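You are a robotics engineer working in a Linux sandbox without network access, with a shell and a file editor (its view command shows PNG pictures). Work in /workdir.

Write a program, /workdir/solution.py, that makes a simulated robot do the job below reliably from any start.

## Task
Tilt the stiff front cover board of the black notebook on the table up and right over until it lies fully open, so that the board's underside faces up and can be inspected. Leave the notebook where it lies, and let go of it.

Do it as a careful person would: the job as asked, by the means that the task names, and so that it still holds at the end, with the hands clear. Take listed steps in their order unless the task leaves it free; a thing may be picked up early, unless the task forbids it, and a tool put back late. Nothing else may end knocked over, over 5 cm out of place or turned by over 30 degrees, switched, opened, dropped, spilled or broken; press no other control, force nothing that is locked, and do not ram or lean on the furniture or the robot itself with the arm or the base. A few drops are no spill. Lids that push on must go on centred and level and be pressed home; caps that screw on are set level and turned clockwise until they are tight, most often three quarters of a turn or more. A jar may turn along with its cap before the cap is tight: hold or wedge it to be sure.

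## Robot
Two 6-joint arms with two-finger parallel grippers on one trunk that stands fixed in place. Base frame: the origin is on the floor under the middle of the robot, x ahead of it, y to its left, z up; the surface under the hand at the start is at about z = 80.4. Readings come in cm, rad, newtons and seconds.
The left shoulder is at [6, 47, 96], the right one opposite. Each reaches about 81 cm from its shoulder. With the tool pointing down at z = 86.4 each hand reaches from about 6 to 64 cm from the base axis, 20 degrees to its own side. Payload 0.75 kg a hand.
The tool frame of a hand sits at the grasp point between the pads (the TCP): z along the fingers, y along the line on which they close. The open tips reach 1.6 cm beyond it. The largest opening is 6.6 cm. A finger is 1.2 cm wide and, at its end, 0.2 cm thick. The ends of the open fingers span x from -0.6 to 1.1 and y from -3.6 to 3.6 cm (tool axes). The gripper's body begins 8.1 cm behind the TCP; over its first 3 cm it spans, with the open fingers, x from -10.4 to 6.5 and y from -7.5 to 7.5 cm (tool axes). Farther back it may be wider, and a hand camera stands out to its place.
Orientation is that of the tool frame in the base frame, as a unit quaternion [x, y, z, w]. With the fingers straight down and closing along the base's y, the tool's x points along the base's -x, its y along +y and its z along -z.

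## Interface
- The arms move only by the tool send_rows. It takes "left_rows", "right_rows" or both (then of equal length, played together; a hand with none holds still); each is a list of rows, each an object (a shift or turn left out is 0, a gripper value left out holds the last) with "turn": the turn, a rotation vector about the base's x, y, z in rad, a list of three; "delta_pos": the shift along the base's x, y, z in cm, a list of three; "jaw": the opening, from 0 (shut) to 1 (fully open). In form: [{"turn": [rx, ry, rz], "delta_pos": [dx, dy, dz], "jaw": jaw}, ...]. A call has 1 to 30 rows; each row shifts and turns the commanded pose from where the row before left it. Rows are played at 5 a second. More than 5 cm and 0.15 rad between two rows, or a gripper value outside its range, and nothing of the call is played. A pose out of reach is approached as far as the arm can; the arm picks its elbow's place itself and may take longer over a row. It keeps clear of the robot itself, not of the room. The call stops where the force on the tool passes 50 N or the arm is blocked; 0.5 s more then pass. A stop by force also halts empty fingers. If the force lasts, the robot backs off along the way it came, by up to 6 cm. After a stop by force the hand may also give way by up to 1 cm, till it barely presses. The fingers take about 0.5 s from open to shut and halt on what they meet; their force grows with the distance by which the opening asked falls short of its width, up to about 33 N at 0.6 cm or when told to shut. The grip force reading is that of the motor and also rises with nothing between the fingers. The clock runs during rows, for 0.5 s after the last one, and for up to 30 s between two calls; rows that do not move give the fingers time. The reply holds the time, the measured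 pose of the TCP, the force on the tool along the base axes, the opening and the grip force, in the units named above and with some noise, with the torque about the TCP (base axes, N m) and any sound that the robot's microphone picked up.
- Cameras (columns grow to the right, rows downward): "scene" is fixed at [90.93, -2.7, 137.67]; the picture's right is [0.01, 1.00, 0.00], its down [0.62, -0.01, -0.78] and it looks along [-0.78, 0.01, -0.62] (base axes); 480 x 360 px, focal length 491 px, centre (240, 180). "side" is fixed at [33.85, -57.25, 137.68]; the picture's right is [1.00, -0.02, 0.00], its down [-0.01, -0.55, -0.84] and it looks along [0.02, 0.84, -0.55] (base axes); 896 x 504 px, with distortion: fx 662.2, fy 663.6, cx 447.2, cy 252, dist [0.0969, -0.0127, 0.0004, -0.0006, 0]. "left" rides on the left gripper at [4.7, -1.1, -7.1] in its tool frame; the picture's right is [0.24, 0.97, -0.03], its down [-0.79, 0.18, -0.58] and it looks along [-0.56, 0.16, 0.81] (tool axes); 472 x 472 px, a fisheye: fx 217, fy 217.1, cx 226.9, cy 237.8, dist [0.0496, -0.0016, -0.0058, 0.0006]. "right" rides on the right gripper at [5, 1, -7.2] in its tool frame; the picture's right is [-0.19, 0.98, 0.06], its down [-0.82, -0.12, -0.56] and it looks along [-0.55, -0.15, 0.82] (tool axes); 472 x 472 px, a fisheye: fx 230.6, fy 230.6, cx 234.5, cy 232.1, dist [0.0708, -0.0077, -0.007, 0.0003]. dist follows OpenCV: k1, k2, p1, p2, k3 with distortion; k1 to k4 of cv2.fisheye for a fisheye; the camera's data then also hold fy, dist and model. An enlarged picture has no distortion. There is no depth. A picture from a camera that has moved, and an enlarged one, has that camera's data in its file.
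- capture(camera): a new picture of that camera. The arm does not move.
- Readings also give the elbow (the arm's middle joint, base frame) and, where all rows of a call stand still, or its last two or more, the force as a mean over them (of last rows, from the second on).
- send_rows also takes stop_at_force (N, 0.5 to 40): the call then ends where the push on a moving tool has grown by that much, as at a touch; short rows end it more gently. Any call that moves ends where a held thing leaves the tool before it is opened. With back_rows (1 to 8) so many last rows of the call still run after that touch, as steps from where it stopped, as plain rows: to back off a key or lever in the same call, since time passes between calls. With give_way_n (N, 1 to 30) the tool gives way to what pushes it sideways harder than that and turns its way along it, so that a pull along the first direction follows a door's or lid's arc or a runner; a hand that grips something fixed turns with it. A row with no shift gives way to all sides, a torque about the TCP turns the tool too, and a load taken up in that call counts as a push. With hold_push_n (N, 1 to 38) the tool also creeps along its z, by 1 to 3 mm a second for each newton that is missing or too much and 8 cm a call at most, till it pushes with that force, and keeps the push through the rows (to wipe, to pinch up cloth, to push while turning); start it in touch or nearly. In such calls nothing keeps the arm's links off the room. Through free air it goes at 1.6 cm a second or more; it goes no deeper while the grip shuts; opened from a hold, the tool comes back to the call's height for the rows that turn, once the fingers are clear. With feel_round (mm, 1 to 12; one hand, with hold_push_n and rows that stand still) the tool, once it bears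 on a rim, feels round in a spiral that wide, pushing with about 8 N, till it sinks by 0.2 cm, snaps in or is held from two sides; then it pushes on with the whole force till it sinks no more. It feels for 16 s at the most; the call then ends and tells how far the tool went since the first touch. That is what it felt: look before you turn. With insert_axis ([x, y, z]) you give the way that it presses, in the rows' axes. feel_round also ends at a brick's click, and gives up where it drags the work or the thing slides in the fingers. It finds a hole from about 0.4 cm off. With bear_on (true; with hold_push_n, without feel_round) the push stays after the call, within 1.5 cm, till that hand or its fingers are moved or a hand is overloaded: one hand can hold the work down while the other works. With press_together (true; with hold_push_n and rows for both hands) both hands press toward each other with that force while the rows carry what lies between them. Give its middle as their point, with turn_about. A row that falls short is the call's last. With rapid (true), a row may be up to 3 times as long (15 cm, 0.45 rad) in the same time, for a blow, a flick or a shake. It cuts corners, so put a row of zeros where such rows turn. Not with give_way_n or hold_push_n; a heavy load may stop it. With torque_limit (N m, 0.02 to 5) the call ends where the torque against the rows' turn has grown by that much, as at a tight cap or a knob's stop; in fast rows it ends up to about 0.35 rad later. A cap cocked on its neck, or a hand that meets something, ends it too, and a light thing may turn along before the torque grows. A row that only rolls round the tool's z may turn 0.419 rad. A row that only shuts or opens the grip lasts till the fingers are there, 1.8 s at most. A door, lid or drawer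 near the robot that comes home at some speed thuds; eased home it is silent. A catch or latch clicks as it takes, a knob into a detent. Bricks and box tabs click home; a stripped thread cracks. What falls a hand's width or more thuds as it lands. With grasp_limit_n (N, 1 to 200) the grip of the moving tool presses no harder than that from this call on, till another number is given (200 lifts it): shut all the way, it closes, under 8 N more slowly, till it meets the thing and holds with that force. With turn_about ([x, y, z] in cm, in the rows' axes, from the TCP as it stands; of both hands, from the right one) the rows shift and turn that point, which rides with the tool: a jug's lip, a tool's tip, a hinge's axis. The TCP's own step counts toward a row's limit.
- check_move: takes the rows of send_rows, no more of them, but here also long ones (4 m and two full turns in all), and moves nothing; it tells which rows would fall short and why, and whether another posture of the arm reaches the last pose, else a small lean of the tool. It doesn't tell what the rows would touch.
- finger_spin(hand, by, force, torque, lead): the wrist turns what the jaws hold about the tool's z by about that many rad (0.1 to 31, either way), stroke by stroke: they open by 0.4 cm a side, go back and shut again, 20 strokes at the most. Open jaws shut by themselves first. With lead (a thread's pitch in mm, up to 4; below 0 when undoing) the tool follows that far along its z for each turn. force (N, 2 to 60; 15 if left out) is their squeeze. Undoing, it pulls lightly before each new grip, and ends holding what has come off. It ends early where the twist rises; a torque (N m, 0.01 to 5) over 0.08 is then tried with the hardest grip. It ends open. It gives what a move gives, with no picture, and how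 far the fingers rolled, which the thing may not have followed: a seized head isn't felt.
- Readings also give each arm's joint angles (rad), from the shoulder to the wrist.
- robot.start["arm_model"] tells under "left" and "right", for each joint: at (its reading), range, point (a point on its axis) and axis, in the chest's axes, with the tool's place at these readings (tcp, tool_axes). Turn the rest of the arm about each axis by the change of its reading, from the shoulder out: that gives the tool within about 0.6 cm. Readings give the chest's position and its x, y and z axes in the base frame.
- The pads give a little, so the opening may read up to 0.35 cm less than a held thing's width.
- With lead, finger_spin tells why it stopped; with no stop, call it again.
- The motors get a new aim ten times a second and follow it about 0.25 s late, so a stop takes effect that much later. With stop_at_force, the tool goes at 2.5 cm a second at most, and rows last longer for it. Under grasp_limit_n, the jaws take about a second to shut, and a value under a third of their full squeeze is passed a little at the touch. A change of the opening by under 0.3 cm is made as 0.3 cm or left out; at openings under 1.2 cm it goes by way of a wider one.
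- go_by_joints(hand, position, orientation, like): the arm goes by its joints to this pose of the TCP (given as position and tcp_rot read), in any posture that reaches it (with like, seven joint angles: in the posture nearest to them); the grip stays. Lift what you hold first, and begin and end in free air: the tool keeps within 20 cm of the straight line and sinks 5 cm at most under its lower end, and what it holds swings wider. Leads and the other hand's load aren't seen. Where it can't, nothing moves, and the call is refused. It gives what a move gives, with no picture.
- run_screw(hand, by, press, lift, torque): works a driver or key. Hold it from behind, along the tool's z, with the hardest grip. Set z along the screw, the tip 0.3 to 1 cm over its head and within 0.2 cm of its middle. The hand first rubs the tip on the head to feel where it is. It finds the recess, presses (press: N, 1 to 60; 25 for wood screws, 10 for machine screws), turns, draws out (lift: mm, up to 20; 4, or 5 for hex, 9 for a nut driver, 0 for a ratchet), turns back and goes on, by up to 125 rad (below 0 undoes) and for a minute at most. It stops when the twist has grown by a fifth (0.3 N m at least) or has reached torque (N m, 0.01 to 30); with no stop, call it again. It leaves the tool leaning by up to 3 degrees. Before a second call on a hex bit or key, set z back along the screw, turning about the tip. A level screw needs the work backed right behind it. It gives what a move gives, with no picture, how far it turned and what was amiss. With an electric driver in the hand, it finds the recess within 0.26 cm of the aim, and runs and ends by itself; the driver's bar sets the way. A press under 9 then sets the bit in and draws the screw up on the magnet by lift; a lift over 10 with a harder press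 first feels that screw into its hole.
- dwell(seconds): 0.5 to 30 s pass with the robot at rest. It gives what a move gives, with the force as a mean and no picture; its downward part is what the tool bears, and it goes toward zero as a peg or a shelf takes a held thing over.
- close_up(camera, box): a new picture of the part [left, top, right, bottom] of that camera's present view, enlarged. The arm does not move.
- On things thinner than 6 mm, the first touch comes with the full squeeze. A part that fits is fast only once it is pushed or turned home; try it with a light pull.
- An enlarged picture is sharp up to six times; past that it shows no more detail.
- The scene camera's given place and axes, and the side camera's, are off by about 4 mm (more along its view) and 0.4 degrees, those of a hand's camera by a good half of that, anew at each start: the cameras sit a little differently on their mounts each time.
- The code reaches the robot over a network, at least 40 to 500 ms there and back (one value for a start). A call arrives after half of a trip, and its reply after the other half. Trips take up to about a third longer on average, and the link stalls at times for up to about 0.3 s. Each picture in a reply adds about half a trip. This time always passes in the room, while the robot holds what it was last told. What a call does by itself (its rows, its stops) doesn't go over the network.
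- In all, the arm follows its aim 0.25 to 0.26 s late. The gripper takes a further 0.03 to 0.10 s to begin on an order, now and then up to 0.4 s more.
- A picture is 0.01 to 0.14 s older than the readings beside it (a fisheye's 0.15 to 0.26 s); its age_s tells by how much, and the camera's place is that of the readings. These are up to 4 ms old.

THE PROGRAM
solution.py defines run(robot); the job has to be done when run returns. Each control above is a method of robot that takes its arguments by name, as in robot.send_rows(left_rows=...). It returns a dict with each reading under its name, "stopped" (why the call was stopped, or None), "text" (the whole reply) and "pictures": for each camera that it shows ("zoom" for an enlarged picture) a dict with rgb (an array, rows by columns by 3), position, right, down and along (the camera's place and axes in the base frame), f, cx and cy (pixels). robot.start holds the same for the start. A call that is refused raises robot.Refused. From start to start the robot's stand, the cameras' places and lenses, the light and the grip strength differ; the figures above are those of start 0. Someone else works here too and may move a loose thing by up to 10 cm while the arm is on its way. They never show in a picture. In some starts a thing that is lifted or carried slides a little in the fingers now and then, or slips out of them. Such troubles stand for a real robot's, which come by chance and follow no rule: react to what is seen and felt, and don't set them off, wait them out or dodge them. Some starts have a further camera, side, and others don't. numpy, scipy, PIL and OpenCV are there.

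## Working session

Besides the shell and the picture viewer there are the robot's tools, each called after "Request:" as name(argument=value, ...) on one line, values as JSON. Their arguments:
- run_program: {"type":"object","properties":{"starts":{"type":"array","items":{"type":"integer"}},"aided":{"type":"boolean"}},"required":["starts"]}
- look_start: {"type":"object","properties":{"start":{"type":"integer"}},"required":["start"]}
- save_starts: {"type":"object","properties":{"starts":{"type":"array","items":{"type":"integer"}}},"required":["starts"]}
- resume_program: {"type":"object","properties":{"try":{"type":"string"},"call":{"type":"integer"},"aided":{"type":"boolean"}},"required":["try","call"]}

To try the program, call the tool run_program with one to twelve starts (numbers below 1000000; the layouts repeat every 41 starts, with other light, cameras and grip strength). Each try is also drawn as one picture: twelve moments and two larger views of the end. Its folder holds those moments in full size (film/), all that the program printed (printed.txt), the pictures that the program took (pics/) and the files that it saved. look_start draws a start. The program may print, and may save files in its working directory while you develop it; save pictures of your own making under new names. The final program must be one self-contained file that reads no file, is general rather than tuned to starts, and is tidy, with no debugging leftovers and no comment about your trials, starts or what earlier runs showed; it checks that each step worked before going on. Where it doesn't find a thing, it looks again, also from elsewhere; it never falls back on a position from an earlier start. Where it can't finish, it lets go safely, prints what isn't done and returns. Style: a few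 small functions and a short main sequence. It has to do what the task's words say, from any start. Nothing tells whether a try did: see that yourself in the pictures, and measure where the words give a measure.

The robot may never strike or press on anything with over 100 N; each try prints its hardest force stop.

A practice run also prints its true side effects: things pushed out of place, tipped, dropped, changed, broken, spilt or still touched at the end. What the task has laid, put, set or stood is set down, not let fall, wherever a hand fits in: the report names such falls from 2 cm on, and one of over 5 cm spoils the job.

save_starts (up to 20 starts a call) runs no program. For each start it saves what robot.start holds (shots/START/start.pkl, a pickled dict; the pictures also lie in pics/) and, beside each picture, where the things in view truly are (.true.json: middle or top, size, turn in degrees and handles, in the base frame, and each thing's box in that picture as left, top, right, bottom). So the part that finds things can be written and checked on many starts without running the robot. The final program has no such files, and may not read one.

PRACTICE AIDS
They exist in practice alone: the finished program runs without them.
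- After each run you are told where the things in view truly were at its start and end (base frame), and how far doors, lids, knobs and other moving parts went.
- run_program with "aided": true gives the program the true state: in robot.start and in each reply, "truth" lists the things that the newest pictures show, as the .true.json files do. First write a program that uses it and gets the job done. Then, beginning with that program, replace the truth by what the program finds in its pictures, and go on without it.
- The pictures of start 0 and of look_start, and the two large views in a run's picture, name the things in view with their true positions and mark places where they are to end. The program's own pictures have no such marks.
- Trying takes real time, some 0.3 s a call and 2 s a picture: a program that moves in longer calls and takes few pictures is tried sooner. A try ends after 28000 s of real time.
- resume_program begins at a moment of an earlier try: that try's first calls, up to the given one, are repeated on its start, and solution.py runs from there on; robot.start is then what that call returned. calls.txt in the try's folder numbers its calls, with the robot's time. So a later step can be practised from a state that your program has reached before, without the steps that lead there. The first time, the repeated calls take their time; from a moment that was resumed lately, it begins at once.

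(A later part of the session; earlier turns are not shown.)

Request:
run_program(starts=[8236,8237,8238,8239,8240,8241,8242,8243,8244,8245,8246,8247])

```text
start 8236: the program ran to its end; ended at 124 s after 86 calls; force stops 0; side effects: none; picture: runs/045_start8236/film.png
truly, at the start (base frame, cm): notebook cover middle [39.2, 3.5, 77.8], turned to -0.0 degrees (shut 0.0, open 180.0); notebook middle [39.2, 3.5, 77.1], turned -177.0 degrees; red bangle middle [58.5, 24.0, 77.1], turned 93.0 degrees; jewelry box lid middle [58.8, -30.6, 83.1], turned to -0.0 degrees (shut 0.0, open 102.0)
truly, at the end (base frame, cm): notebook cover middle [54.9, 4.2, 77.6], turned to 179.9 degrees (shut 0.0, open 180.0); jewelry box lid middle [58.8, -30.6, 83.1], turned to -0.0 degrees (shut 0.0, open 102.0); jewelry box middle [58.8, -30.6, 79.5], turned 93.0 degrees; red bangle middle [58.5, 24.0, 77.1], turned 93.0 degrees; notebook middle [39.0, 3.2, 77.1], turned -176.0 degrees
truly, parts that move: notebook cover turns from 0 (shut) to 180 (open) degrees: -0 at the start, -0 to 179.9 on the way, 179.9 at the end; jewelry box lid turns from 0 (shut) to 102 (open) degrees: -0 at the start, -0 to -0 on the way, -0 at the end
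The cover lies fully open.

start 8237: the program ran to its end; ended at 132 s after 85 calls; force stops 0; side effects: none; picture: runs/045_start8237/film.png
truly, at the start (base frame, cm): notebook cover middle [36.4, 3.1, 75.1], turned to -0.0 degrees (shut 0.0, open 180.0); notebook middle [36.4, 3.1, 74.5], turned -178.0 degrees; red bangle middle [55.8, 22.6, 74.6], turned 92.0 degrees; jewelry box lid middle [53.2, -26.8, 80.4], turned to -0.0 degrees (shut 0.0, open 102.0); jewelry box middle [53.3, -26.8, 76.9], turned 133.0 degrees; right table drawer middle [42.4, 1.3, 63.5], slid to -0.0 (shut 0.0, open 31.4)
truly, at the end (base frame, cm): notebook cover middle [50.2, 3.2, 75.0], turned to 179.3 degrees (shut 0.0, open 180.0); jewelry box lid middle [53.2, -26.8, 80.4], turned to -0.0 degrees (shut 0.0, open 102.0); jewelry box middle [53.3, -26.8, 76.9], turned 133.0 degrees; red bangle middle [55.8, 22.6, 74.6], turned 92.0 degrees; notebook middle [36.2, 2.7, 74.5], turned -178.0 degrees
truly, parts that move: notebook cover turns from 0 (shut) to 180 (open) degrees: -0 at the start, -0 to 179.3 on the way, 179.3 at the end; jewelry box lid turns from 0 (shut) to 102 (open) degrees: -0 at the start, -0 to -0 on the way, -0 at the end; right table drawer slides from 0 (shut) to 314 (open) mm: -0 at the start, -0 to -0 on the way, -0 at the end
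The cover lies fully open.

start 8238: the program ran to its end; ended at 129 s after 92 calls; force stops 0; side effects: none; picture: runs/045_start8238/film.png
truly, at the start (base frame, cm): notebook cover middle [40.7, -0.5, 82.4], turned to -0.0 degrees (shut 0.0, open 180.0); notebook middle [40.7, -0.5, 81.7], turned -174.0 degrees; red bangle middle [60.3, 22.5, 81.7], turned 96.0 degrees; right table drawer middle [47.4, -1.9, 69.6], slid to 0.0 (shut 0.0, open 34.4)
truly, at the end (base frame, cm): notebook cover middle [56.6, 1.2, 82.2], turned to 179.4 degrees (shut 0.0, open 180.0); jewelry box lid middle [61.8, -31.3, 88.2], turned to -0.0 degrees (shut 0.0, open 102.0); jewelry box middle [61.9, -31.3, 84.2], turned 68.0 degrees; red bangle middle [60.3, 22.5, 81.7], turned 96.0 degrees; notebook middle [40.6, -0.5, 81.7], turned -174.0 degrees
truly, parts that move: notebook cover turns from 0 (shut) to 180 (open) degrees: -0 at the start, -0 to 179.4 on the way, 179.4 at the end; right table drawer slides from 0 (shut) to 344 (open) mm: 0 at the start, 0 to 0 on the way, 0 at the end; jewelry box lid turns from 0 (shut) to 102 (open) degrees: -0 at the start, -0 to -0 on the way, -0 at the end
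The cover lies fully open.

start 8239: the program ran to its end; ended at 123 s after 92 calls; force stops 0; side effects: none; picture: runs/045_start8239/film.png
truly, at the start (base frame, cm): notebook cover middle [39.1, -2.2, 84.0], turned to -0.0 degrees (shut 0.0, open 180.0); notebook middle [39.1, -2.2, 83.4], turned 178.0 degrees; red bangle middle [62.2, 18.6, 83.4], turned 88.0 degrees; jewelry box lid middle [53.9, -39.2, 90.0], turned to -0.0 degrees (shut 0.0, open 102.0); jewelry box middle [53.9, -39.2, 86.0], turned 69.0 degrees
truly, at the end (base frame, cm): notebook cover middle [54.9, -3.5, 83.9], turned to 179.4 degrees (shut 0.0, open 180.0); jewelry box lid middle [53.9, -39.2, 90.0], turned to -0.0 degrees (shut 0.0, open 102.0); jewelry box middle [53.9, -39.2, 86.0], turned 69.0 degrees; notebook middle [38.7, -3.3, 83.4], turned 179.0 degrees; red bangle middle [62.2, 18.6, 83.4], turned 88.0 degrees
truly, parts that move: notebook cover turns from 0 (shut) to 180 (open) degrees: -0 at the start, -0 to 179.4 on the way, 179.4 at the end; jewelry box lid turns from 0 (shut) to 102 (open) degrees: -0 at the start, -0 to -0 on the way, -0 at the end
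The cover lies fully open.

start 8240: the program ran to its end; ended at 144 s after 90 calls; force stops 0; side effects: none; picture: runs/045_start8240/film.png
truly, at the start (base frame, cm): notebook cover middle [33.8, -2.4, 75.1], turned to -0.0 degrees (shut 0.0, open 180.0); jewelry box lid middle [46.7, -31.9, 80.4], turned to -0.0 degrees (shut 0.0, open 102.0); notebook middle [33.8, -2.4, 74.5], turned 179.0 degrees; jewelry box middle [46.8, -31.9, 76.9], turned 80.0 degrees; red bangle middle [54.1, 15.9, 74.6], turned 89.0 degrees; gray sock middle [70.8, -3.6, 74.8], its own corners (two of the hem, then the upper outer ends) [[84.3, -16.3, 75.1], [74.5, 3.4, 74.8], [54.4, 4.4, 74.8], [54.3, -2.3, 75.1]], the middle of its top edge [76.1, -6.5, 74.3], 100% lying open
truly, at the end (base frame, cm): notebook cover middle [46.9, -2.6, 74.9], turned to 180.0 degrees (shut 0.0, open 180.0); jewelry box lid middle [46.7, -31.9, 80.4], turned to -0.0 degrees (shut 0.0, open 102.0); jewelry box middle [46.8, -31.9, 76.9], turned 80.0 degrees; red bangle middle [54.1, 15.9, 74.6], turned 89.0 degrees; notebook middle [33.2, -3.2, 74.5], turned -178.0 degrees
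truly, parts that move: notebook cover turns from 0 (shut) to 180 (open) degrees: -0 at the start, -0 to 180 on the way, 180 at the end; jewelry box lid turns from 0 (shut) to 102 (open) degrees: -0 at the start, -0 to -0 on the way, -0 at the end
The cover lies fully open.

start 8241: the program ran to its end; ended at 117 s after 92 calls; force stops 0; side effects: none; picture: runs/045_start8241/film.png
truly, at the start (base frame, cm): notebook cover middle [40.0, -0.1, 81.6], turned to -0.0 degrees (shut 0.0, open 180.0); notebook middle [40.0, -0.1, 81.0], turned -177.0 degrees; jewelry box lid middle [57.6, -31.5, 87.4], turned to -0.0 degrees (shut 0.0, open 102.0); jewelry box middle [57.7, -31.5, 83.5], turned 97.0 degrees; red bangle middle [60.7, 21.4, 81.1], turned 93.0 degrees
truly, at the end (base frame, cm): notebook cover middle [55.4, 0.5, 81.5], turned to 179.4 degrees (shut 0.0, open 180.0); jewelry box lid middle [57.6, -31.5, 87.4], turned to -0.0 degrees (shut 0.0, open 102.0); jewelry box middle [57.7, -31.5, 83.5], turned 97.0 degrees; red bangle middle [60.7, 21.4, 81.1], turned 93.0 degrees; notebook middle [40.0, -0.3, 81.0], turned -177.0 degrees
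truly, parts that move: notebook cover turns from 0 (shut) to 180 (open) degrees: -0 at the start, -0 to 179.4 on the way, 179.4 at the end; jewelry box lid turns from 0 (shut) to 102 (open) degrees: -0 at the start, -0 to -0 on the way, -0 at the end
The cover lies fully open.

start 8242: the program ran to its end; ended at 109 s after 87 calls; force stops 0; side effects: none; picture: runs/045_start8242/film.png
truly, at the start (base frame, cm): notebook cover middle [31.5, -0.2, 73.1], turned to -0.0 degrees (shut 0.0, open 180.0); jewelry box lid middle [52.5, -30.9, 78.3], turned to -0.0 degrees (shut 0.0, open 102.0); red bangle middle [48.8, 20.6, 72.6], turned 97.0 degrees; jewelry box middle [52.5, -30.9, 74.8], turned 82.0 degrees; notebook middle [31.5, -0.2, 72.5], turned -173.0 degrees; gray sock middle [67.8, 3.7, 72.8], its own corners (two of the hem, then the upper outer ends) [[82.7, -6.7, 73.1], [70.4, 11.1, 72.8], [50.7, 9.4, 72.8], [51.5, 2.8, 73.1]], the middle of its top edge [73.4, 1.7, 72.3], 100% lying open
truly, at the end (base frame, cm): notebook cover middle [45.6, 1.4, 73.0], turned to 179.6 degrees (shut 0.0, open 180.0); jewelry box lid middle [52.5, -30.9, 78.3], turned to -0.0 degrees (shut 0.0, open 102.0); jewelry box middle [52.5, -30.9, 74.8], turned 82.0 degrees; red bangle middle [48.8, 20.6, 72.6], turned 97.0 degrees
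truly, parts that move: notebook cover turns from 0 (shut) to 180 (open) degrees: -0 at the start, -0 to 179.6 on the way, 179.6 at the end; jewelry box lid turns from 0 (shut) to 102 (open) degrees: -0 at the start, -0 to -0 on the way, -0 at the end
The cover lies fully open.

start 8243: the program ran to its end; ended at 142 s after 103 calls; force stops 0; side effects: none; picture: runs/045_start8243/film.png
truly, at the start (base frame, cm): notebook cover middle [40.4, 67.4, 77.7], turned to -0.0 degrees (shut 0.0, open 180.0); jewelry box lid middle [56.4, 37.2, 83.0], turned to -0.0 degrees (shut 0.0, open 102.0); jewelry box middle [56.4, 37.2, 79.3], turned 65.0 degrees; notebook middle [40.4, 67.4, 77.0], turned -179.0 degrees
truly, at the end (base frame, cm): notebook cover middle [55.7, 66.6, 77.5], turned to 179.9 degrees (shut 0.0, open 180.0); jewelry box lid middle [56.4, 37.2, 83.0], turned to -0.0 degrees (shut 0.0, open 102.0); jewelry box middle [56.4, 37.2, 79.3], turned 65.0 degrees
truly, parts that move: notebook cover turns from 0 (shut) to 180 (open) degrees: -0 at the start, -0 to 179.9 on the way, 179.9 at the end; jewelry box lid turns from 0 (shut) to 102 (open) degrees: -0 at the start, -0 to -0 on the way, -0 at the end
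The cover lies fully open.

start 8244: the program ran to its end; ended at 115 s after 89 calls; force stops 0; side effects: none; picture: runs/045_start8244/film.png
truly, at the start (base frame, cm): notebook cover middle [35.5, -5.0, 77.1], turned to -0.0 degrees (shut 0.0, open 180.0); notebook middle [35.5, -5.0, 76.5], turned -178.0 degrees; jewelry box lid middle [56.3, -38.8, 82.5], turned to -0.0 degrees (shut 0.0, open 102.0); red bangle middle [55.0, 15.2, 76.5], turned 92.0 degrees; jewelry box middle [56.3, -38.7, 78.9], turned 98.0 degrees; right table drawer middle [41.7, -6.7, 65.3], slid to 0.0 (shut 0.0, open 32.0)
truly, at the end (base frame, cm): notebook cover middle [50.3, -5.0, 77.0], turned to 179.8 degrees (shut 0.0, open 180.0); jewelry box lid middle [56.3, -38.8, 82.5], turned to -0.0 degrees (shut 0.0, open 102.0); jewelry box middle [56.3, -38.7, 78.9], turned 98.0 degrees; notebook middle [35.1, -5.9, 76.5], turned -177.0 degrees; red bangle middle [55.0, 15.2, 76.5], turned 92.0 degrees
truly, parts that move: notebook cover turns from 0 (shut) to 180 (open) degrees: -0 at the start, -0 to 179.8 on the way, 179.8 at the end; jewelry box lid turns from 0 (shut) to 102 (open) degrees: -0 at the start, -0 to -0 on the way, -0 at the end; right table drawer slides from 0 (shut) to 320 (open) mm: 0 at the start, 0 to 0 on the way, 0 at the end
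The cover lies fully open.

start 8245: the program ran to its end; ended at 135 s after 93 calls; force stops 0; side effects: none; picture: runs/045_start8245/film.png
truly, at the start (base frame, cm): notebook cover middle [38.8, 3.9, 83.2], turned to -0.0 degrees (shut 0.0, open 180.0); notebook middle [38.8, 3.9, 82.5], turned 178.0 degrees; jewelry box lid middle [53.7, -29.6, 89.0], turned to -0.0 degrees (shut 0.0, open 102.0); jewelry box middle [53.7, -29.6, 85.1], turned 89.0 degrees; right table drawer middle [40.2, 1.8, 70.5], slid to 5.09 (shut 0.0, open 34.3)
truly, at the end (base frame, cm): notebook cover middle [55.0, 3.4, 83.1], turned to 179.6 degrees (shut 0.0, open 180.0); jewelry box lid middle [53.7, -29.6, 89.0], turned to -0.0 degrees (shut 0.0, open 102.0); jewelry box middle [53.7, -29.6, 85.1], turned 89.0 degrees; notebook middle [38.8, 3.8, 82.5], turned 179.0 degrees; red bangle middle [61.2, 24.0, 82.6], turned 88.0 degrees
truly, parts that move: notebook cover turns from 0 (shut) to 180 (open) degrees: -0 at the start, -0 to 179.6 on the way, 179.6 at the end; jewelry box lid turns from 0 (shut) to 102 (open) degrees: -0 at the start, -0 to -0 on the way, -0 at the end; right table drawer slides from 0 (shut) to 343 (open) mm: 50.9 at the start, 50.9 to 50.9 on the way, 50.9 at the end
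The cover lies fully open.

start 8246: the program ran to its end; ended at 123 s after 96 calls; force stops 0; side effects: none; picture: runs/045_start8246/film.png
truly, at the start (base frame, cm): notebook cover middle [42.6, 5.7, 83.1], turned to -0.0 degrees (shut 0.0, open 180.0); notebook middle [42.6, 5.7, 82.4], turned -175.0 degrees; jewelry box lid middle [61.8, -26.3, 89.0], turned to -0.0 degrees (shut 0.0, open 102.0); red bangle middle [62.7, 28.6, 82.5], turned 95.0 degrees; jewelry box middle [61.8, -26.3, 85.1], turned 64.0 degrees
truly, at the end (base frame, cm): notebook cover middle [57.6, 6.7, 82.9], turned to 180.0 degrees (shut 0.0, open 180.0); jewelry box lid middle [61.8, -26.3, 89.0], turned to -0.0 degrees (shut 0.0, open 102.0); notebook middle [42.6, 5.2, 82.4], turned -174.0 degrees; jewelry box middle [61.8, -26.3, 85.1], turned 64.0 degrees; red bangle middle [62.7, 28.6, 82.5], turned 95.0 degrees
truly, parts that move: notebook cover turns from 0 (shut) to 180 (open) degrees: -0 at the start, -0 to 180 on the way, 180 at the end; jewelry box lid turns from 0 (shut) to 102 (open) degrees: -0 at the start, -0 to -0 on the way, -0 at the end; right table drawer slides from 0 (shut) to 346 (open) mm: -0 at the start, -0 to -0 on the way, -0 at the end
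The cover lies fully open.

start 8247: the program ran to its end; ended at 117 s after 90 calls; force stops 0; side effects: none; picture: runs/045_start8247/film.png
truly, at the start (base frame, cm): notebook cover middle [40.1, -0.4, 80.9], turned to -0.0 degrees (shut 0.0, open 180.0); notebook middle [40.1, -0.4, 80.3], turned 179.0 degrees; red bangle middle [62.2, 19.6, 80.4], turned 89.0 degrees; jewelry box lid middle [55.6, -38.1, 86.7], turned to -0.0 degrees (shut 0.0, open 102.0); jewelry box middle [55.6, -38.1, 82.8], turned 102.0 degrees
truly, at the end (base frame, cm): notebook cover middle [54.9, -1.2, 80.8], turned to 179.3 degrees (shut 0.0, open 180.0); jewelry box lid middle [55.6, -38.1, 86.7], turned to -0.0 degrees (shut 0.0, open 102.0); jewelry box middle [55.6, -38.1, 82.8], turned 102.0 degrees; notebook middle [39.8, -0.9, 80.3], turned 179.0 degrees; red bangle middle [62.2, 19.6, 80.4], turned 89.0 degrees
truly, parts that move: notebook cover turns from 0 (shut) to 180 (open) degrees: -0 at the start, -0 to 179.3 on the way, 179.3 at the end; jewelry box lid turns from 0 (shut) to 102 (open) degrees: -0 at the start, -0 to -0 on the way, -0 at the end
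The cover lies fully open.
```

View /workdir/runs/045_start8243/film.png

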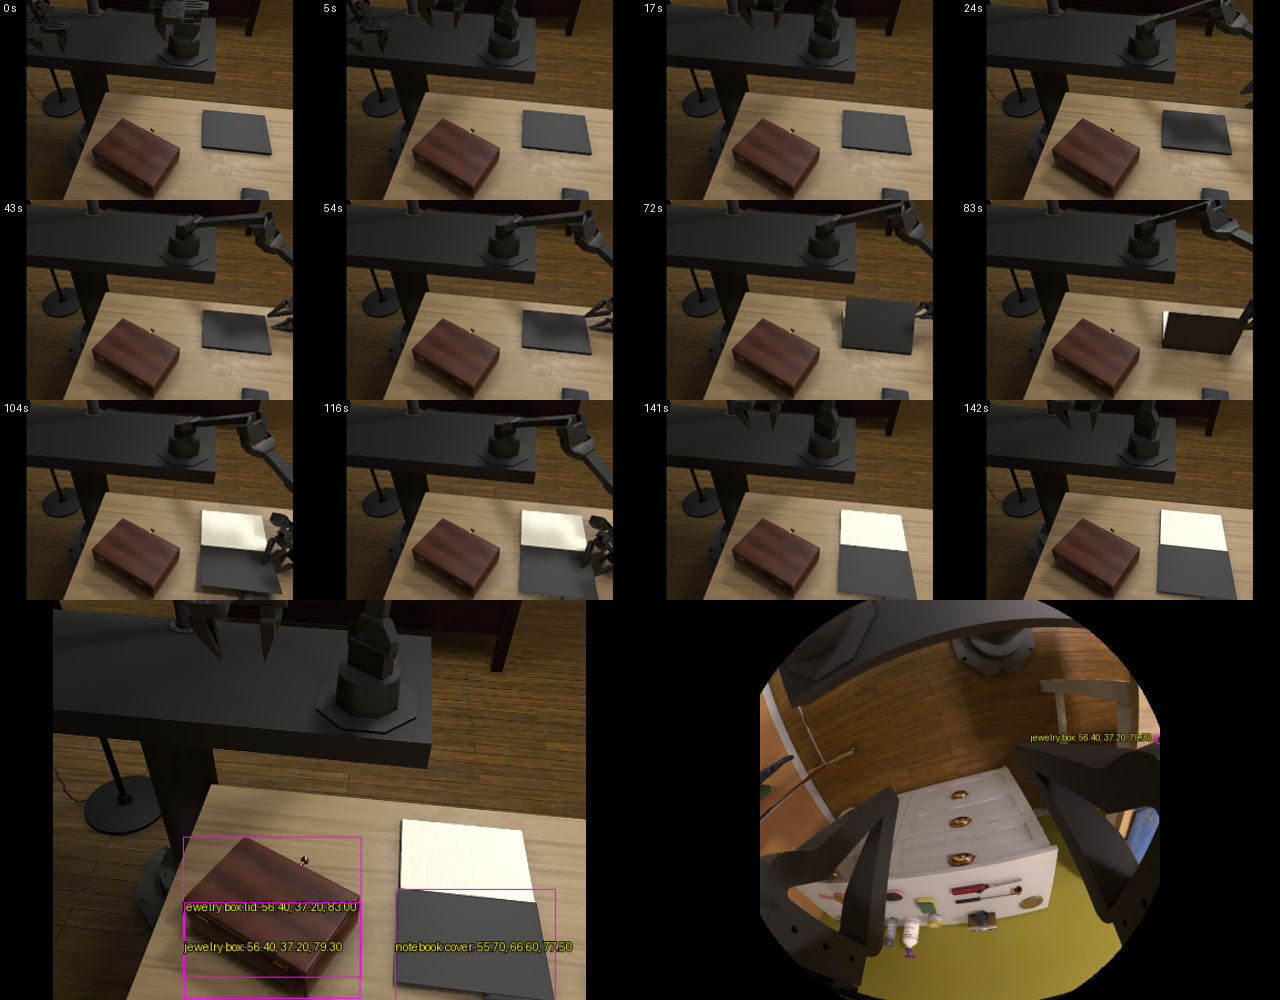

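Request:
run_program(starts=[12307,12308,12309,12310,12311,12312,12313,12314,12315,12316,12317,12318])

```text
start 12307: the program ran to its end; ended at 106 s after 83 calls; force stops 0; side effects: none; picture: runs/046_start12307/film.png
truly, at the start (base frame, cm): notebook cover middle [30.8, 2.2, 75.5], turned to -0.0 degrees (shut 0.0, open 180.0); notebook middle [30.8, 2.2, 74.8], turned -174.0 degrees; red bangle middle [48.8, 23.5, 74.9], turned 96.0 degrees; jewelry box lid middle [46.4, -29.1, 80.8], turned to -0.0 degrees (shut 0.0, open 102.0); jewelry box middle [46.5, -29.1, 77.2], turned 121.0 degrees; gray sock middle [68.2, 6.0, 75.1], its own corners (two of the hem, then the upper outer ends) [[83.5, -4.9, 75.4], [71.0, 13.6, 75.0], [50.6, 11.9, 75.1], [51.4, 5.1, 75.4]], the middle of its top edge [74.0, 3.8, 74.5], 100% lying open
truly, at the end (base frame, cm): notebook cover middle [46.4, 3.5, 75.3], turned to 179.9 degrees (shut 0.0, open 180.0); jewelry box lid middle [46.4, -29.1, 80.8], turned to -0.0 degrees (shut 0.0, open 102.0); jewelry box middle [46.5, -29.1, 77.2], turned 121.0 degrees; red bangle middle [48.8, 23.5, 74.9], turned 96.0 degrees; notebook middle [30.9, 1.8, 74.8], turned -174.0 degrees
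truly, parts that move: notebook cover turns from 0 (shut) to 180 (open) degrees: -0 at the start, -0 to 179.9 on the way, 179.9 at the end; jewelry box lid turns from 0 (shut) to 102 (open) degrees: -0 at the start, -0 to -0 on the way, -0 at the end
The cover lies fully open.

start 12308: the program ran to its end; ended at 124 s after 102 calls; force stops 0; side effects: none; picture: runs/046_start12308/film.png
truly, at the start (base frame, cm): notebook cover middle [43.0, 5.7, 81.5], turned to -0.0 degrees (shut 0.0, open 180.0); notebook middle [43.0, 5.7, 80.8], turned 173.0 degrees; jewelry box lid middle [54.4, -31.9, 87.3], turned to -0.0 degrees (shut 0.0, open 102.0); jewelry box middle [54.4, -31.9, 83.3], turned 106.0 degrees
truly, at the end (base frame, cm): notebook cover middle [59.7, 3.3, 81.4], turned to 179.8 degrees (shut 0.0, open 180.0); jewelry box lid middle [54.4, -31.9, 87.3], turned to -0.0 degrees (shut 0.0, open 102.0); jewelry box middle [54.4, -31.9, 83.3], turned 106.0 degrees; notebook middle [42.7, 5.3, 80.8], turned 173.0 degrees
truly, parts that move: notebook cover turns from 0 (shut) to 180 (open) degrees: -0 at the start, -0 to 179.8 on the way, 179.8 at the end; jewelry box lid turns from 0 (shut) to 102 (open) degrees: -0 at the start, -0 to -0 on the way, -0 at the end; right table drawer slides from 0 (shut) to 343 (open) mm: 38.2 at the start, 38.2 to 38.2 on the way, 38.2 at the end
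The cover lies fully open.

start 12309: the program ran to its end; ended at 127 s after 101 calls; force stops 0; side effects: none; picture: runs/046_start12309/film.png
truly, at the start (base frame, cm): notebook cover middle [41.8, -8.3, 83.1], turned to -0.0 degrees (shut 0.0, open 180.0); notebook middle [41.8, -8.3, 82.4], turned 174.0 degrees; red bangle middle [66.1, 10.2, 82.5], turned 84.0 degrees; jewelry box lid middle [54.9, -40.0, 89.0], turned to -0.0 degrees (shut 0.0, open 102.0); jewelry box middle [54.9, -40.0, 85.0], turned 50.0 degrees
truly, at the end (base frame, cm): notebook cover middle [57.4, -10.0, 82.9], turned to 179.4 degrees (shut 0.0, open 180.0); jewelry box lid middle [54.9, -40.0, 89.0], turned to -0.0 degrees (shut 0.0, open 102.0); notebook middle [41.8, -8.3, 82.4], turned 174.0 degrees; jewelry box middle [54.9, -40.0, 85.0], turned 50.0 degrees
truly, parts that move: notebook cover turns from 0 (shut) to 180 (open) degrees: -0 at the start, -0 to 179.4 on the way, 179.4 at the end; jewelry box lid turns from 0 (shut) to 102 (open) degrees: -0 at the start, -0 to -0 on the way, -0 at the end; right table drawer slides from 0 (shut) to 347 (open) mm: -0 at the start, -0 to -0 on the way, -0 at the end
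The cover lies fully open.

start 12310: the program ran to its end; ended at 136 s after 93 calls; force stops 0; side effects: none; picture: runs/046_start12310/film.png
truly, at the start (base frame, cm): notebook cover middle [37.3, 3.5, 85.4], turned to -0.0 degrees (shut 0.0, open 180.0); notebook middle [37.3, 3.5, 84.7], turned 179.0 degrees; jewelry box lid middle [58.7, -28.9, 91.5], turned to -0.0 degrees (shut 0.0, open 102.0); jewelry box middle [58.7, -28.9, 87.4], turned 89.0 degrees; red bangle middle [60.3, 24.8, 84.8], turned 89.0 degrees
truly, at the end (base frame, cm): notebook cover middle [53.3, 2.9, 85.3], turned to 179.2 degrees (shut 0.0, open 180.0); jewelry box lid middle [58.7, -28.9, 91.5], turned to -0.0 degrees (shut 0.0, open 102.0); jewelry box middle [58.7, -28.9, 87.4], turned 89.0 degrees; notebook middle [37.4, 3.0, 84.7], turned 180.0 degrees; red bangle middle [60.3, 24.8, 84.8], turned 89.0 degrees
truly, parts that move: notebook cover turns from 0 (shut) to 180 (open) degrees: -0 at the start, -0 to 179.2 on the way, 179.2 at the end; jewelry box lid turns from 0 (shut) to 102 (open) degrees: -0 at the start, -0 to -0 on the way, -0 at the end
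The cover lies fully open.

start 12311: the program ran to its end; ended at 143 s after 104 calls; force stops 0; side effects: none; picture: runs/046_start12311/film.png
truly, at the start (base frame, cm): notebook cover middle [42.9, -7.2, 82.0], turned to -0.0 degrees (shut 0.0, open 180.0); notebook middle [42.9, -7.2, 81.3], turned 173.0 degrees; jewelry box lid middle [55.7, -40.4, 87.7], turned to -0.0 degrees (shut 0.0, open 102.0); jewelry box middle [55.7, -40.4, 83.8], turned 45.0 degrees; right table drawer middle [46.0, -9.6, 69.3], slid to 3.15 (shut 0.0, open 34.2); red bangle middle [67.0, 10.8, 81.3], turned 83.0 degrees
truly, at the end (base frame, cm): notebook cover middle [59.8, -9.6, 81.8], turned to 179.9 degrees (shut 0.0, open 180.0); jewelry box lid middle [55.7, -40.4, 87.7], turned to -0.0 degrees (shut 0.0, open 102.0); jewelry box middle [55.7, -40.4, 83.8], turned 45.0 degrees; notebook middle [42.8, -7.7, 81.3], turned 173.0 degrees
truly, parts that move: notebook cover turns from 0 (shut) to 180 (open) degrees: -0 at the start, -0 to 179.9 on the way, 179.9 at the end; jewelry box lid turns from 0 (shut) to 102 (open) degrees: -0 at the start, -0 to -0 on the way, -0 at the end; right table drawer slides from 0 (shut) to 342 (open) mm: 31.5 at the start, 31.5 to 31.5 on the way, 31.5 at the end
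The cover lies fully open.

start 12312: the program ran to its end; ended at 139 s after 90 calls; force stops 0; side effects: none; picture: runs/046_start12312/film.png
truly, at the start (base frame, cm): notebook cover middle [35.1, 2.0, 74.0], turned to -0.0 degrees (shut 0.0, open 180.0); jewelry box lid middle [51.3, -25.1, 79.1], turned to -0.0 degrees (shut 0.0, open 102.0); notebook middle [35.1, 2.0, 73.4], turned -179.0 degrees; red bangle middle [54.1, 20.7, 73.5], turned 91.0 degrees; jewelry box middle [51.3, -25.1, 75.7], turned 129.0 degrees
truly, at the end (base frame, cm): notebook cover middle [49.4, 2.0, 73.9], turned to 179.7 degrees (shut 0.0, open 180.0); jewelry box lid middle [51.3, -25.1, 79.1], turned to -0.0 degrees (shut 0.0, open 102.0); jewelry box middle [51.3, -25.1, 75.7], turned 129.0 degrees; red bangle middle [54.1, 20.7, 73.5], turned 91.0 degrees
truly, parts that move: notebook cover turns from 0 (shut) to 180 (open) degrees: -0 at the start, -0 to 179.7 on the way, 179.7 at the end; jewelry box lid turns from 0 (shut) to 102 (open) degrees: -0 at the start, -0 to -0 on the way, -0 at the end
The cover lies fully open.

start 12313: the program ran to its end; ended at 110 s after 82 calls; force stops 0; side effects: none; picture: runs/046_start12313/film.png
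truly, at the start (base frame, cm): notebook cover middle [31.7, -4.0, 73.9], turned to -0.0 degrees (shut 0.0, open 180.0); jewelry box lid middle [46.3, -31.7, 79.2], turned to -0.0 degrees (shut 0.0, open 102.0); notebook middle [31.7, -4.0, 73.3], turned 175.0 degrees; red bangle middle [52.7, 13.0, 73.4], turned 85.0 degrees; jewelry box middle [46.4, -31.7, 75.7], turned 108.0 degrees; gray sock middle [68.0, -7.2, 73.6], its own corners (two of the hem, then the upper outer ends) [[80.6, -20.4, 73.9], [72.0, -0.5, 73.6], [52.4, 1.7, 73.7], [51.8, -5.0, 73.9]], the middle of its top edge [73.2, -10.3, 73.1], 100% lying open
truly, at the end (base frame, cm): notebook cover middle [44.9, -5.3, 73.7], turned to 180.0 degrees (shut 0.0, open 180.0); jewelry box lid middle [46.3, -31.7, 79.2], turned to -0.0 degrees (shut 0.0, open 102.0); jewelry box middle [46.4, -31.7, 75.7], turned 108.0 degrees; notebook middle [31.2, -4.9, 73.3], turned 178.0 degrees; red bangle middle [52.7, 13.0, 73.4], turned 85.0 degrees
truly, parts that move: notebook cover turns from 0 (shut) to 180 (open) degrees: -0 at the start, -0 to 180 on the way, 180 at the end; jewelry box lid turns from 0 (shut) to 102 (open) degrees: -0 at the start, -0 to -0 on the way, -0 at the end
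The cover lies fully open.

start 12314: the program ran to its end; ended at 128 s after 83 calls; force stops 0; side effects: none; picture: runs/046_start12314/film.png
truly, at the start (base frame, cm): notebook cover middle [35.0, 7.3, 76.6], turned to -0.0 degrees (shut 0.0, open 180.0); notebook middle [35.0, 7.3, 76.0], turned -175.0 degrees; red bangle middle [53.6, 28.5, 76.1], turned 95.0 degrees; jewelry box lid middle [54.8, -24.9, 82.1], turned to -0.0 degrees (shut 0.0, open 102.0); right table drawer middle [37.3, 5.6, 64.8], slid to 4.05 (shut 0.0, open 32.1); jewelry box middle [54.9, -24.9, 78.4], turned 90.0 degrees
truly, at the end (base frame, cm): notebook cover middle [50.0, 8.4, 76.5], turned to 179.5 degrees (shut 0.0, open 180.0); jewelry box lid middle [54.8, -24.9, 82.1], turned to -0.0 degrees (shut 0.0, open 102.0); red bangle middle [53.6, 28.5, 76.1], turned 95.0 degrees; jewelry box middle [54.9, -24.9, 78.4], turned 90.0 degrees; notebook middle [35.0, 7.0, 76.0], turned -175.0 degrees
truly, parts that move: notebook cover turns from 0 (shut) to 180 (open) degrees: -0 at the start, -0 to 179.5 on the way, 179.5 at the end; jewelry box lid turns from 0 (shut) to 102 (open) degrees: -0 at the start, -0 to -0 on the way, -0 at the end; right table drawer slides from 0 (shut) to 321 (open) mm: 40.5 at the start, 40.5 to 40.5 on the way, 40.5 at the end
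The cover lies fully open.

start 12315: the program ran to its end; ended at 102 s after 82 calls; force stops 0; side effects: none; picture: runs/046_start12315/film.png
truly, at the start (base frame, cm): notebook cover middle [30.9, 4.9, 75.9], turned to -0.0 degrees (shut 0.0, open 180.0); jewelry box lid middle [47.5, -24.8, 81.2], turned to -0.0 degrees (shut 0.0, open 102.0); notebook middle [30.9, 4.9, 75.2], turned -175.0 degrees; jewelry box middle [47.5, -24.8, 77.6], turned 120.0 degrees; red bangle middle [49.4, 25.9, 75.3], turned 95.0 degrees
truly, at the end (base frame, cm): notebook cover middle [45.6, 5.8, 75.7], turned to 179.6 degrees (shut 0.0, open 180.0); jewelry box lid middle [47.5, -24.8, 81.2], turned to -0.0 degrees (shut 0.0, open 102.0); jewelry box middle [47.5, -24.8, 77.6], turned 120.0 degrees; red bangle middle [49.4, 25.9, 75.3], turned 95.0 degrees; notebook middle [30.5, 4.2, 75.2], turned -174.0 degrees
truly, parts that move: notebook cover turns from 0 (shut) to 180 (open) degrees: -0 at the start, -0 to 179.6 on the way, 179.6 at the end; jewelry box lid turns from 0 (shut) to 102 (open) degrees: -0 at the start, -0 to -0 on the way, -0 at the end
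The cover lies fully open.

start 12316: the program ran to its end; ended at 106 s after 89 calls; force stops 0; side effects: none; picture: runs/046_start12316/film.png
truly, at the start (base frame, cm): notebook cover middle [39.7, 6.7, 76.3], turned to -0.0 degrees (shut 0.0, open 180.0); notebook middle [39.7, 6.7, 75.6], turned -176.0 degrees; red bangle middle [58.4, 27.4, 75.6], turned 94.0 degrees; jewelry box lid middle [56.4, -21.5, 81.6], turned to -0.0 degrees (shut 0.0, open 102.0); jewelry box middle [56.4, -21.4, 78.0], turned 130.0 degrees
truly, at the end (base frame, cm): notebook cover middle [55.6, 7.6, 76.1], turned to 180.0 degrees (shut 0.0, open 180.0); jewelry box lid middle [56.4, -21.5, 81.6], turned to -0.0 degrees (shut 0.0, open 102.0); jewelry box middle [56.4, -21.4, 78.0], turned 130.0 degrees; notebook middle [39.6, 6.2, 75.6], turned -175.0 degrees; red bangle middle [58.4, 27.4, 75.6], turned 94.0 degrees
truly, parts that move: notebook cover turns from 0 (shut) to 180 (open) degrees: -0 at the start, -0 to 180 on the way, 180 at the end; jewelry box lid turns from 0 (shut) to 102 (open) degrees: -0 at the start, -0 to -0 on the way, -0 at the end
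The cover lies fully open.

start 12317: the program ran to its end; ended at 108 s after 88 calls; force stops 0; side effects: none; picture: runs/046_start12317/film.png
truly, at the start (base frame, cm): notebook cover middle [33.9, 10.8, 77.5], turned to -0.0 degrees (shut 0.0, open 180.0); notebook middle [33.9, 10.8, 76.9], turned -180.0 degrees; jewelry box lid middle [48.1, -19.0, 82.9], turned to -0.0 degrees (shut 0.0, open 102.0); jewelry box middle [48.1, -19.0, 79.3], turned 59.0 degrees; red bangle middle [54.2, 30.2, 77.0], turned 90.0 degrees; gray sock middle [71.9, 10.5, 77.2], its own corners (two of the hem, then the upper outer ends) [[86.1, -2.1, 77.5], [75.5, 17.8, 77.1], [54.9, 18.4, 77.2], [54.9, 11.4, 77.5]], the middle of its top edge [77.5, 7.8, 76.6], 100% lying open
truly, at the end (base frame, cm): notebook cover middle [48.4, 10.5, 77.4], turned to 179.5 degrees (shut 0.0, open 180.0); jewelry box lid middle [48.1, -19.0, 82.9], turned to -0.0 degrees (shut 0.0, open 102.0); jewelry box middle [48.1, -19.0, 79.3], turned 59.0 degrees; notebook middle [33.4, 10.0, 76.9], turned -178.0 degrees; red bangle middle [54.2, 30.2, 77.0], turned 90.0 degrees
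truly, parts that move: notebook cover turns from 0 (shut) to 180 (open) degrees: -0 at the start, -0 to 179.5 on the way, 179.5 at the end; jewelry box lid turns from 0 (shut) to 102 (open) degrees: -0 at the start, -0 to -0 on the way, -0 at the end
The cover lies fully open.

start 12318: the program ran to its end; ended at 147 s after 87 calls; force stops 0; side effects: none; picture: runs/046_start12318/film.png
truly, at the start (base frame, cm): notebook cover middle [37.3, 4.6, 75.3], turned to -0.0 degrees (shut 0.0, open 180.0); jewelry box lid middle [53.6, -21.0, 80.6], turned to -0.0 degrees (shut 0.0, open 102.0); notebook middle [37.3, 4.6, 74.6], turned -177.0 degrees; jewelry box middle [53.6, -21.0, 77.0], turned 58.0 degrees; red bangle middle [56.2, 24.9, 74.7], turned 93.0 degrees
truly, at the end (base frame, cm): notebook cover middle [52.8, 5.3, 75.1], turned to 179.8 degrees (shut 0.0, open 180.0); jewelry box lid middle [53.6, -21.0, 80.6], turned to -0.0 degrees (shut 0.0, open 102.0); jewelry box middle [53.6, -21.0, 77.0], turned 58.0 degrees; red bangle middle [56.2, 24.9, 74.7], turned 93.0 degrees; notebook middle [37.3, 4.3, 74.6], turned -176.0 degrees
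truly, parts that move: notebook cover turns from 0 (shut) to 180 (open) degrees: -0 at the start, -0 to 179.8 on the way, 179.8 at the end; jewelry box lid turns from 0 (shut) to 102 (open) degrees: -0 at the start, -0 to -0 on the way, -0 at the end
The cover lies fully open.
```

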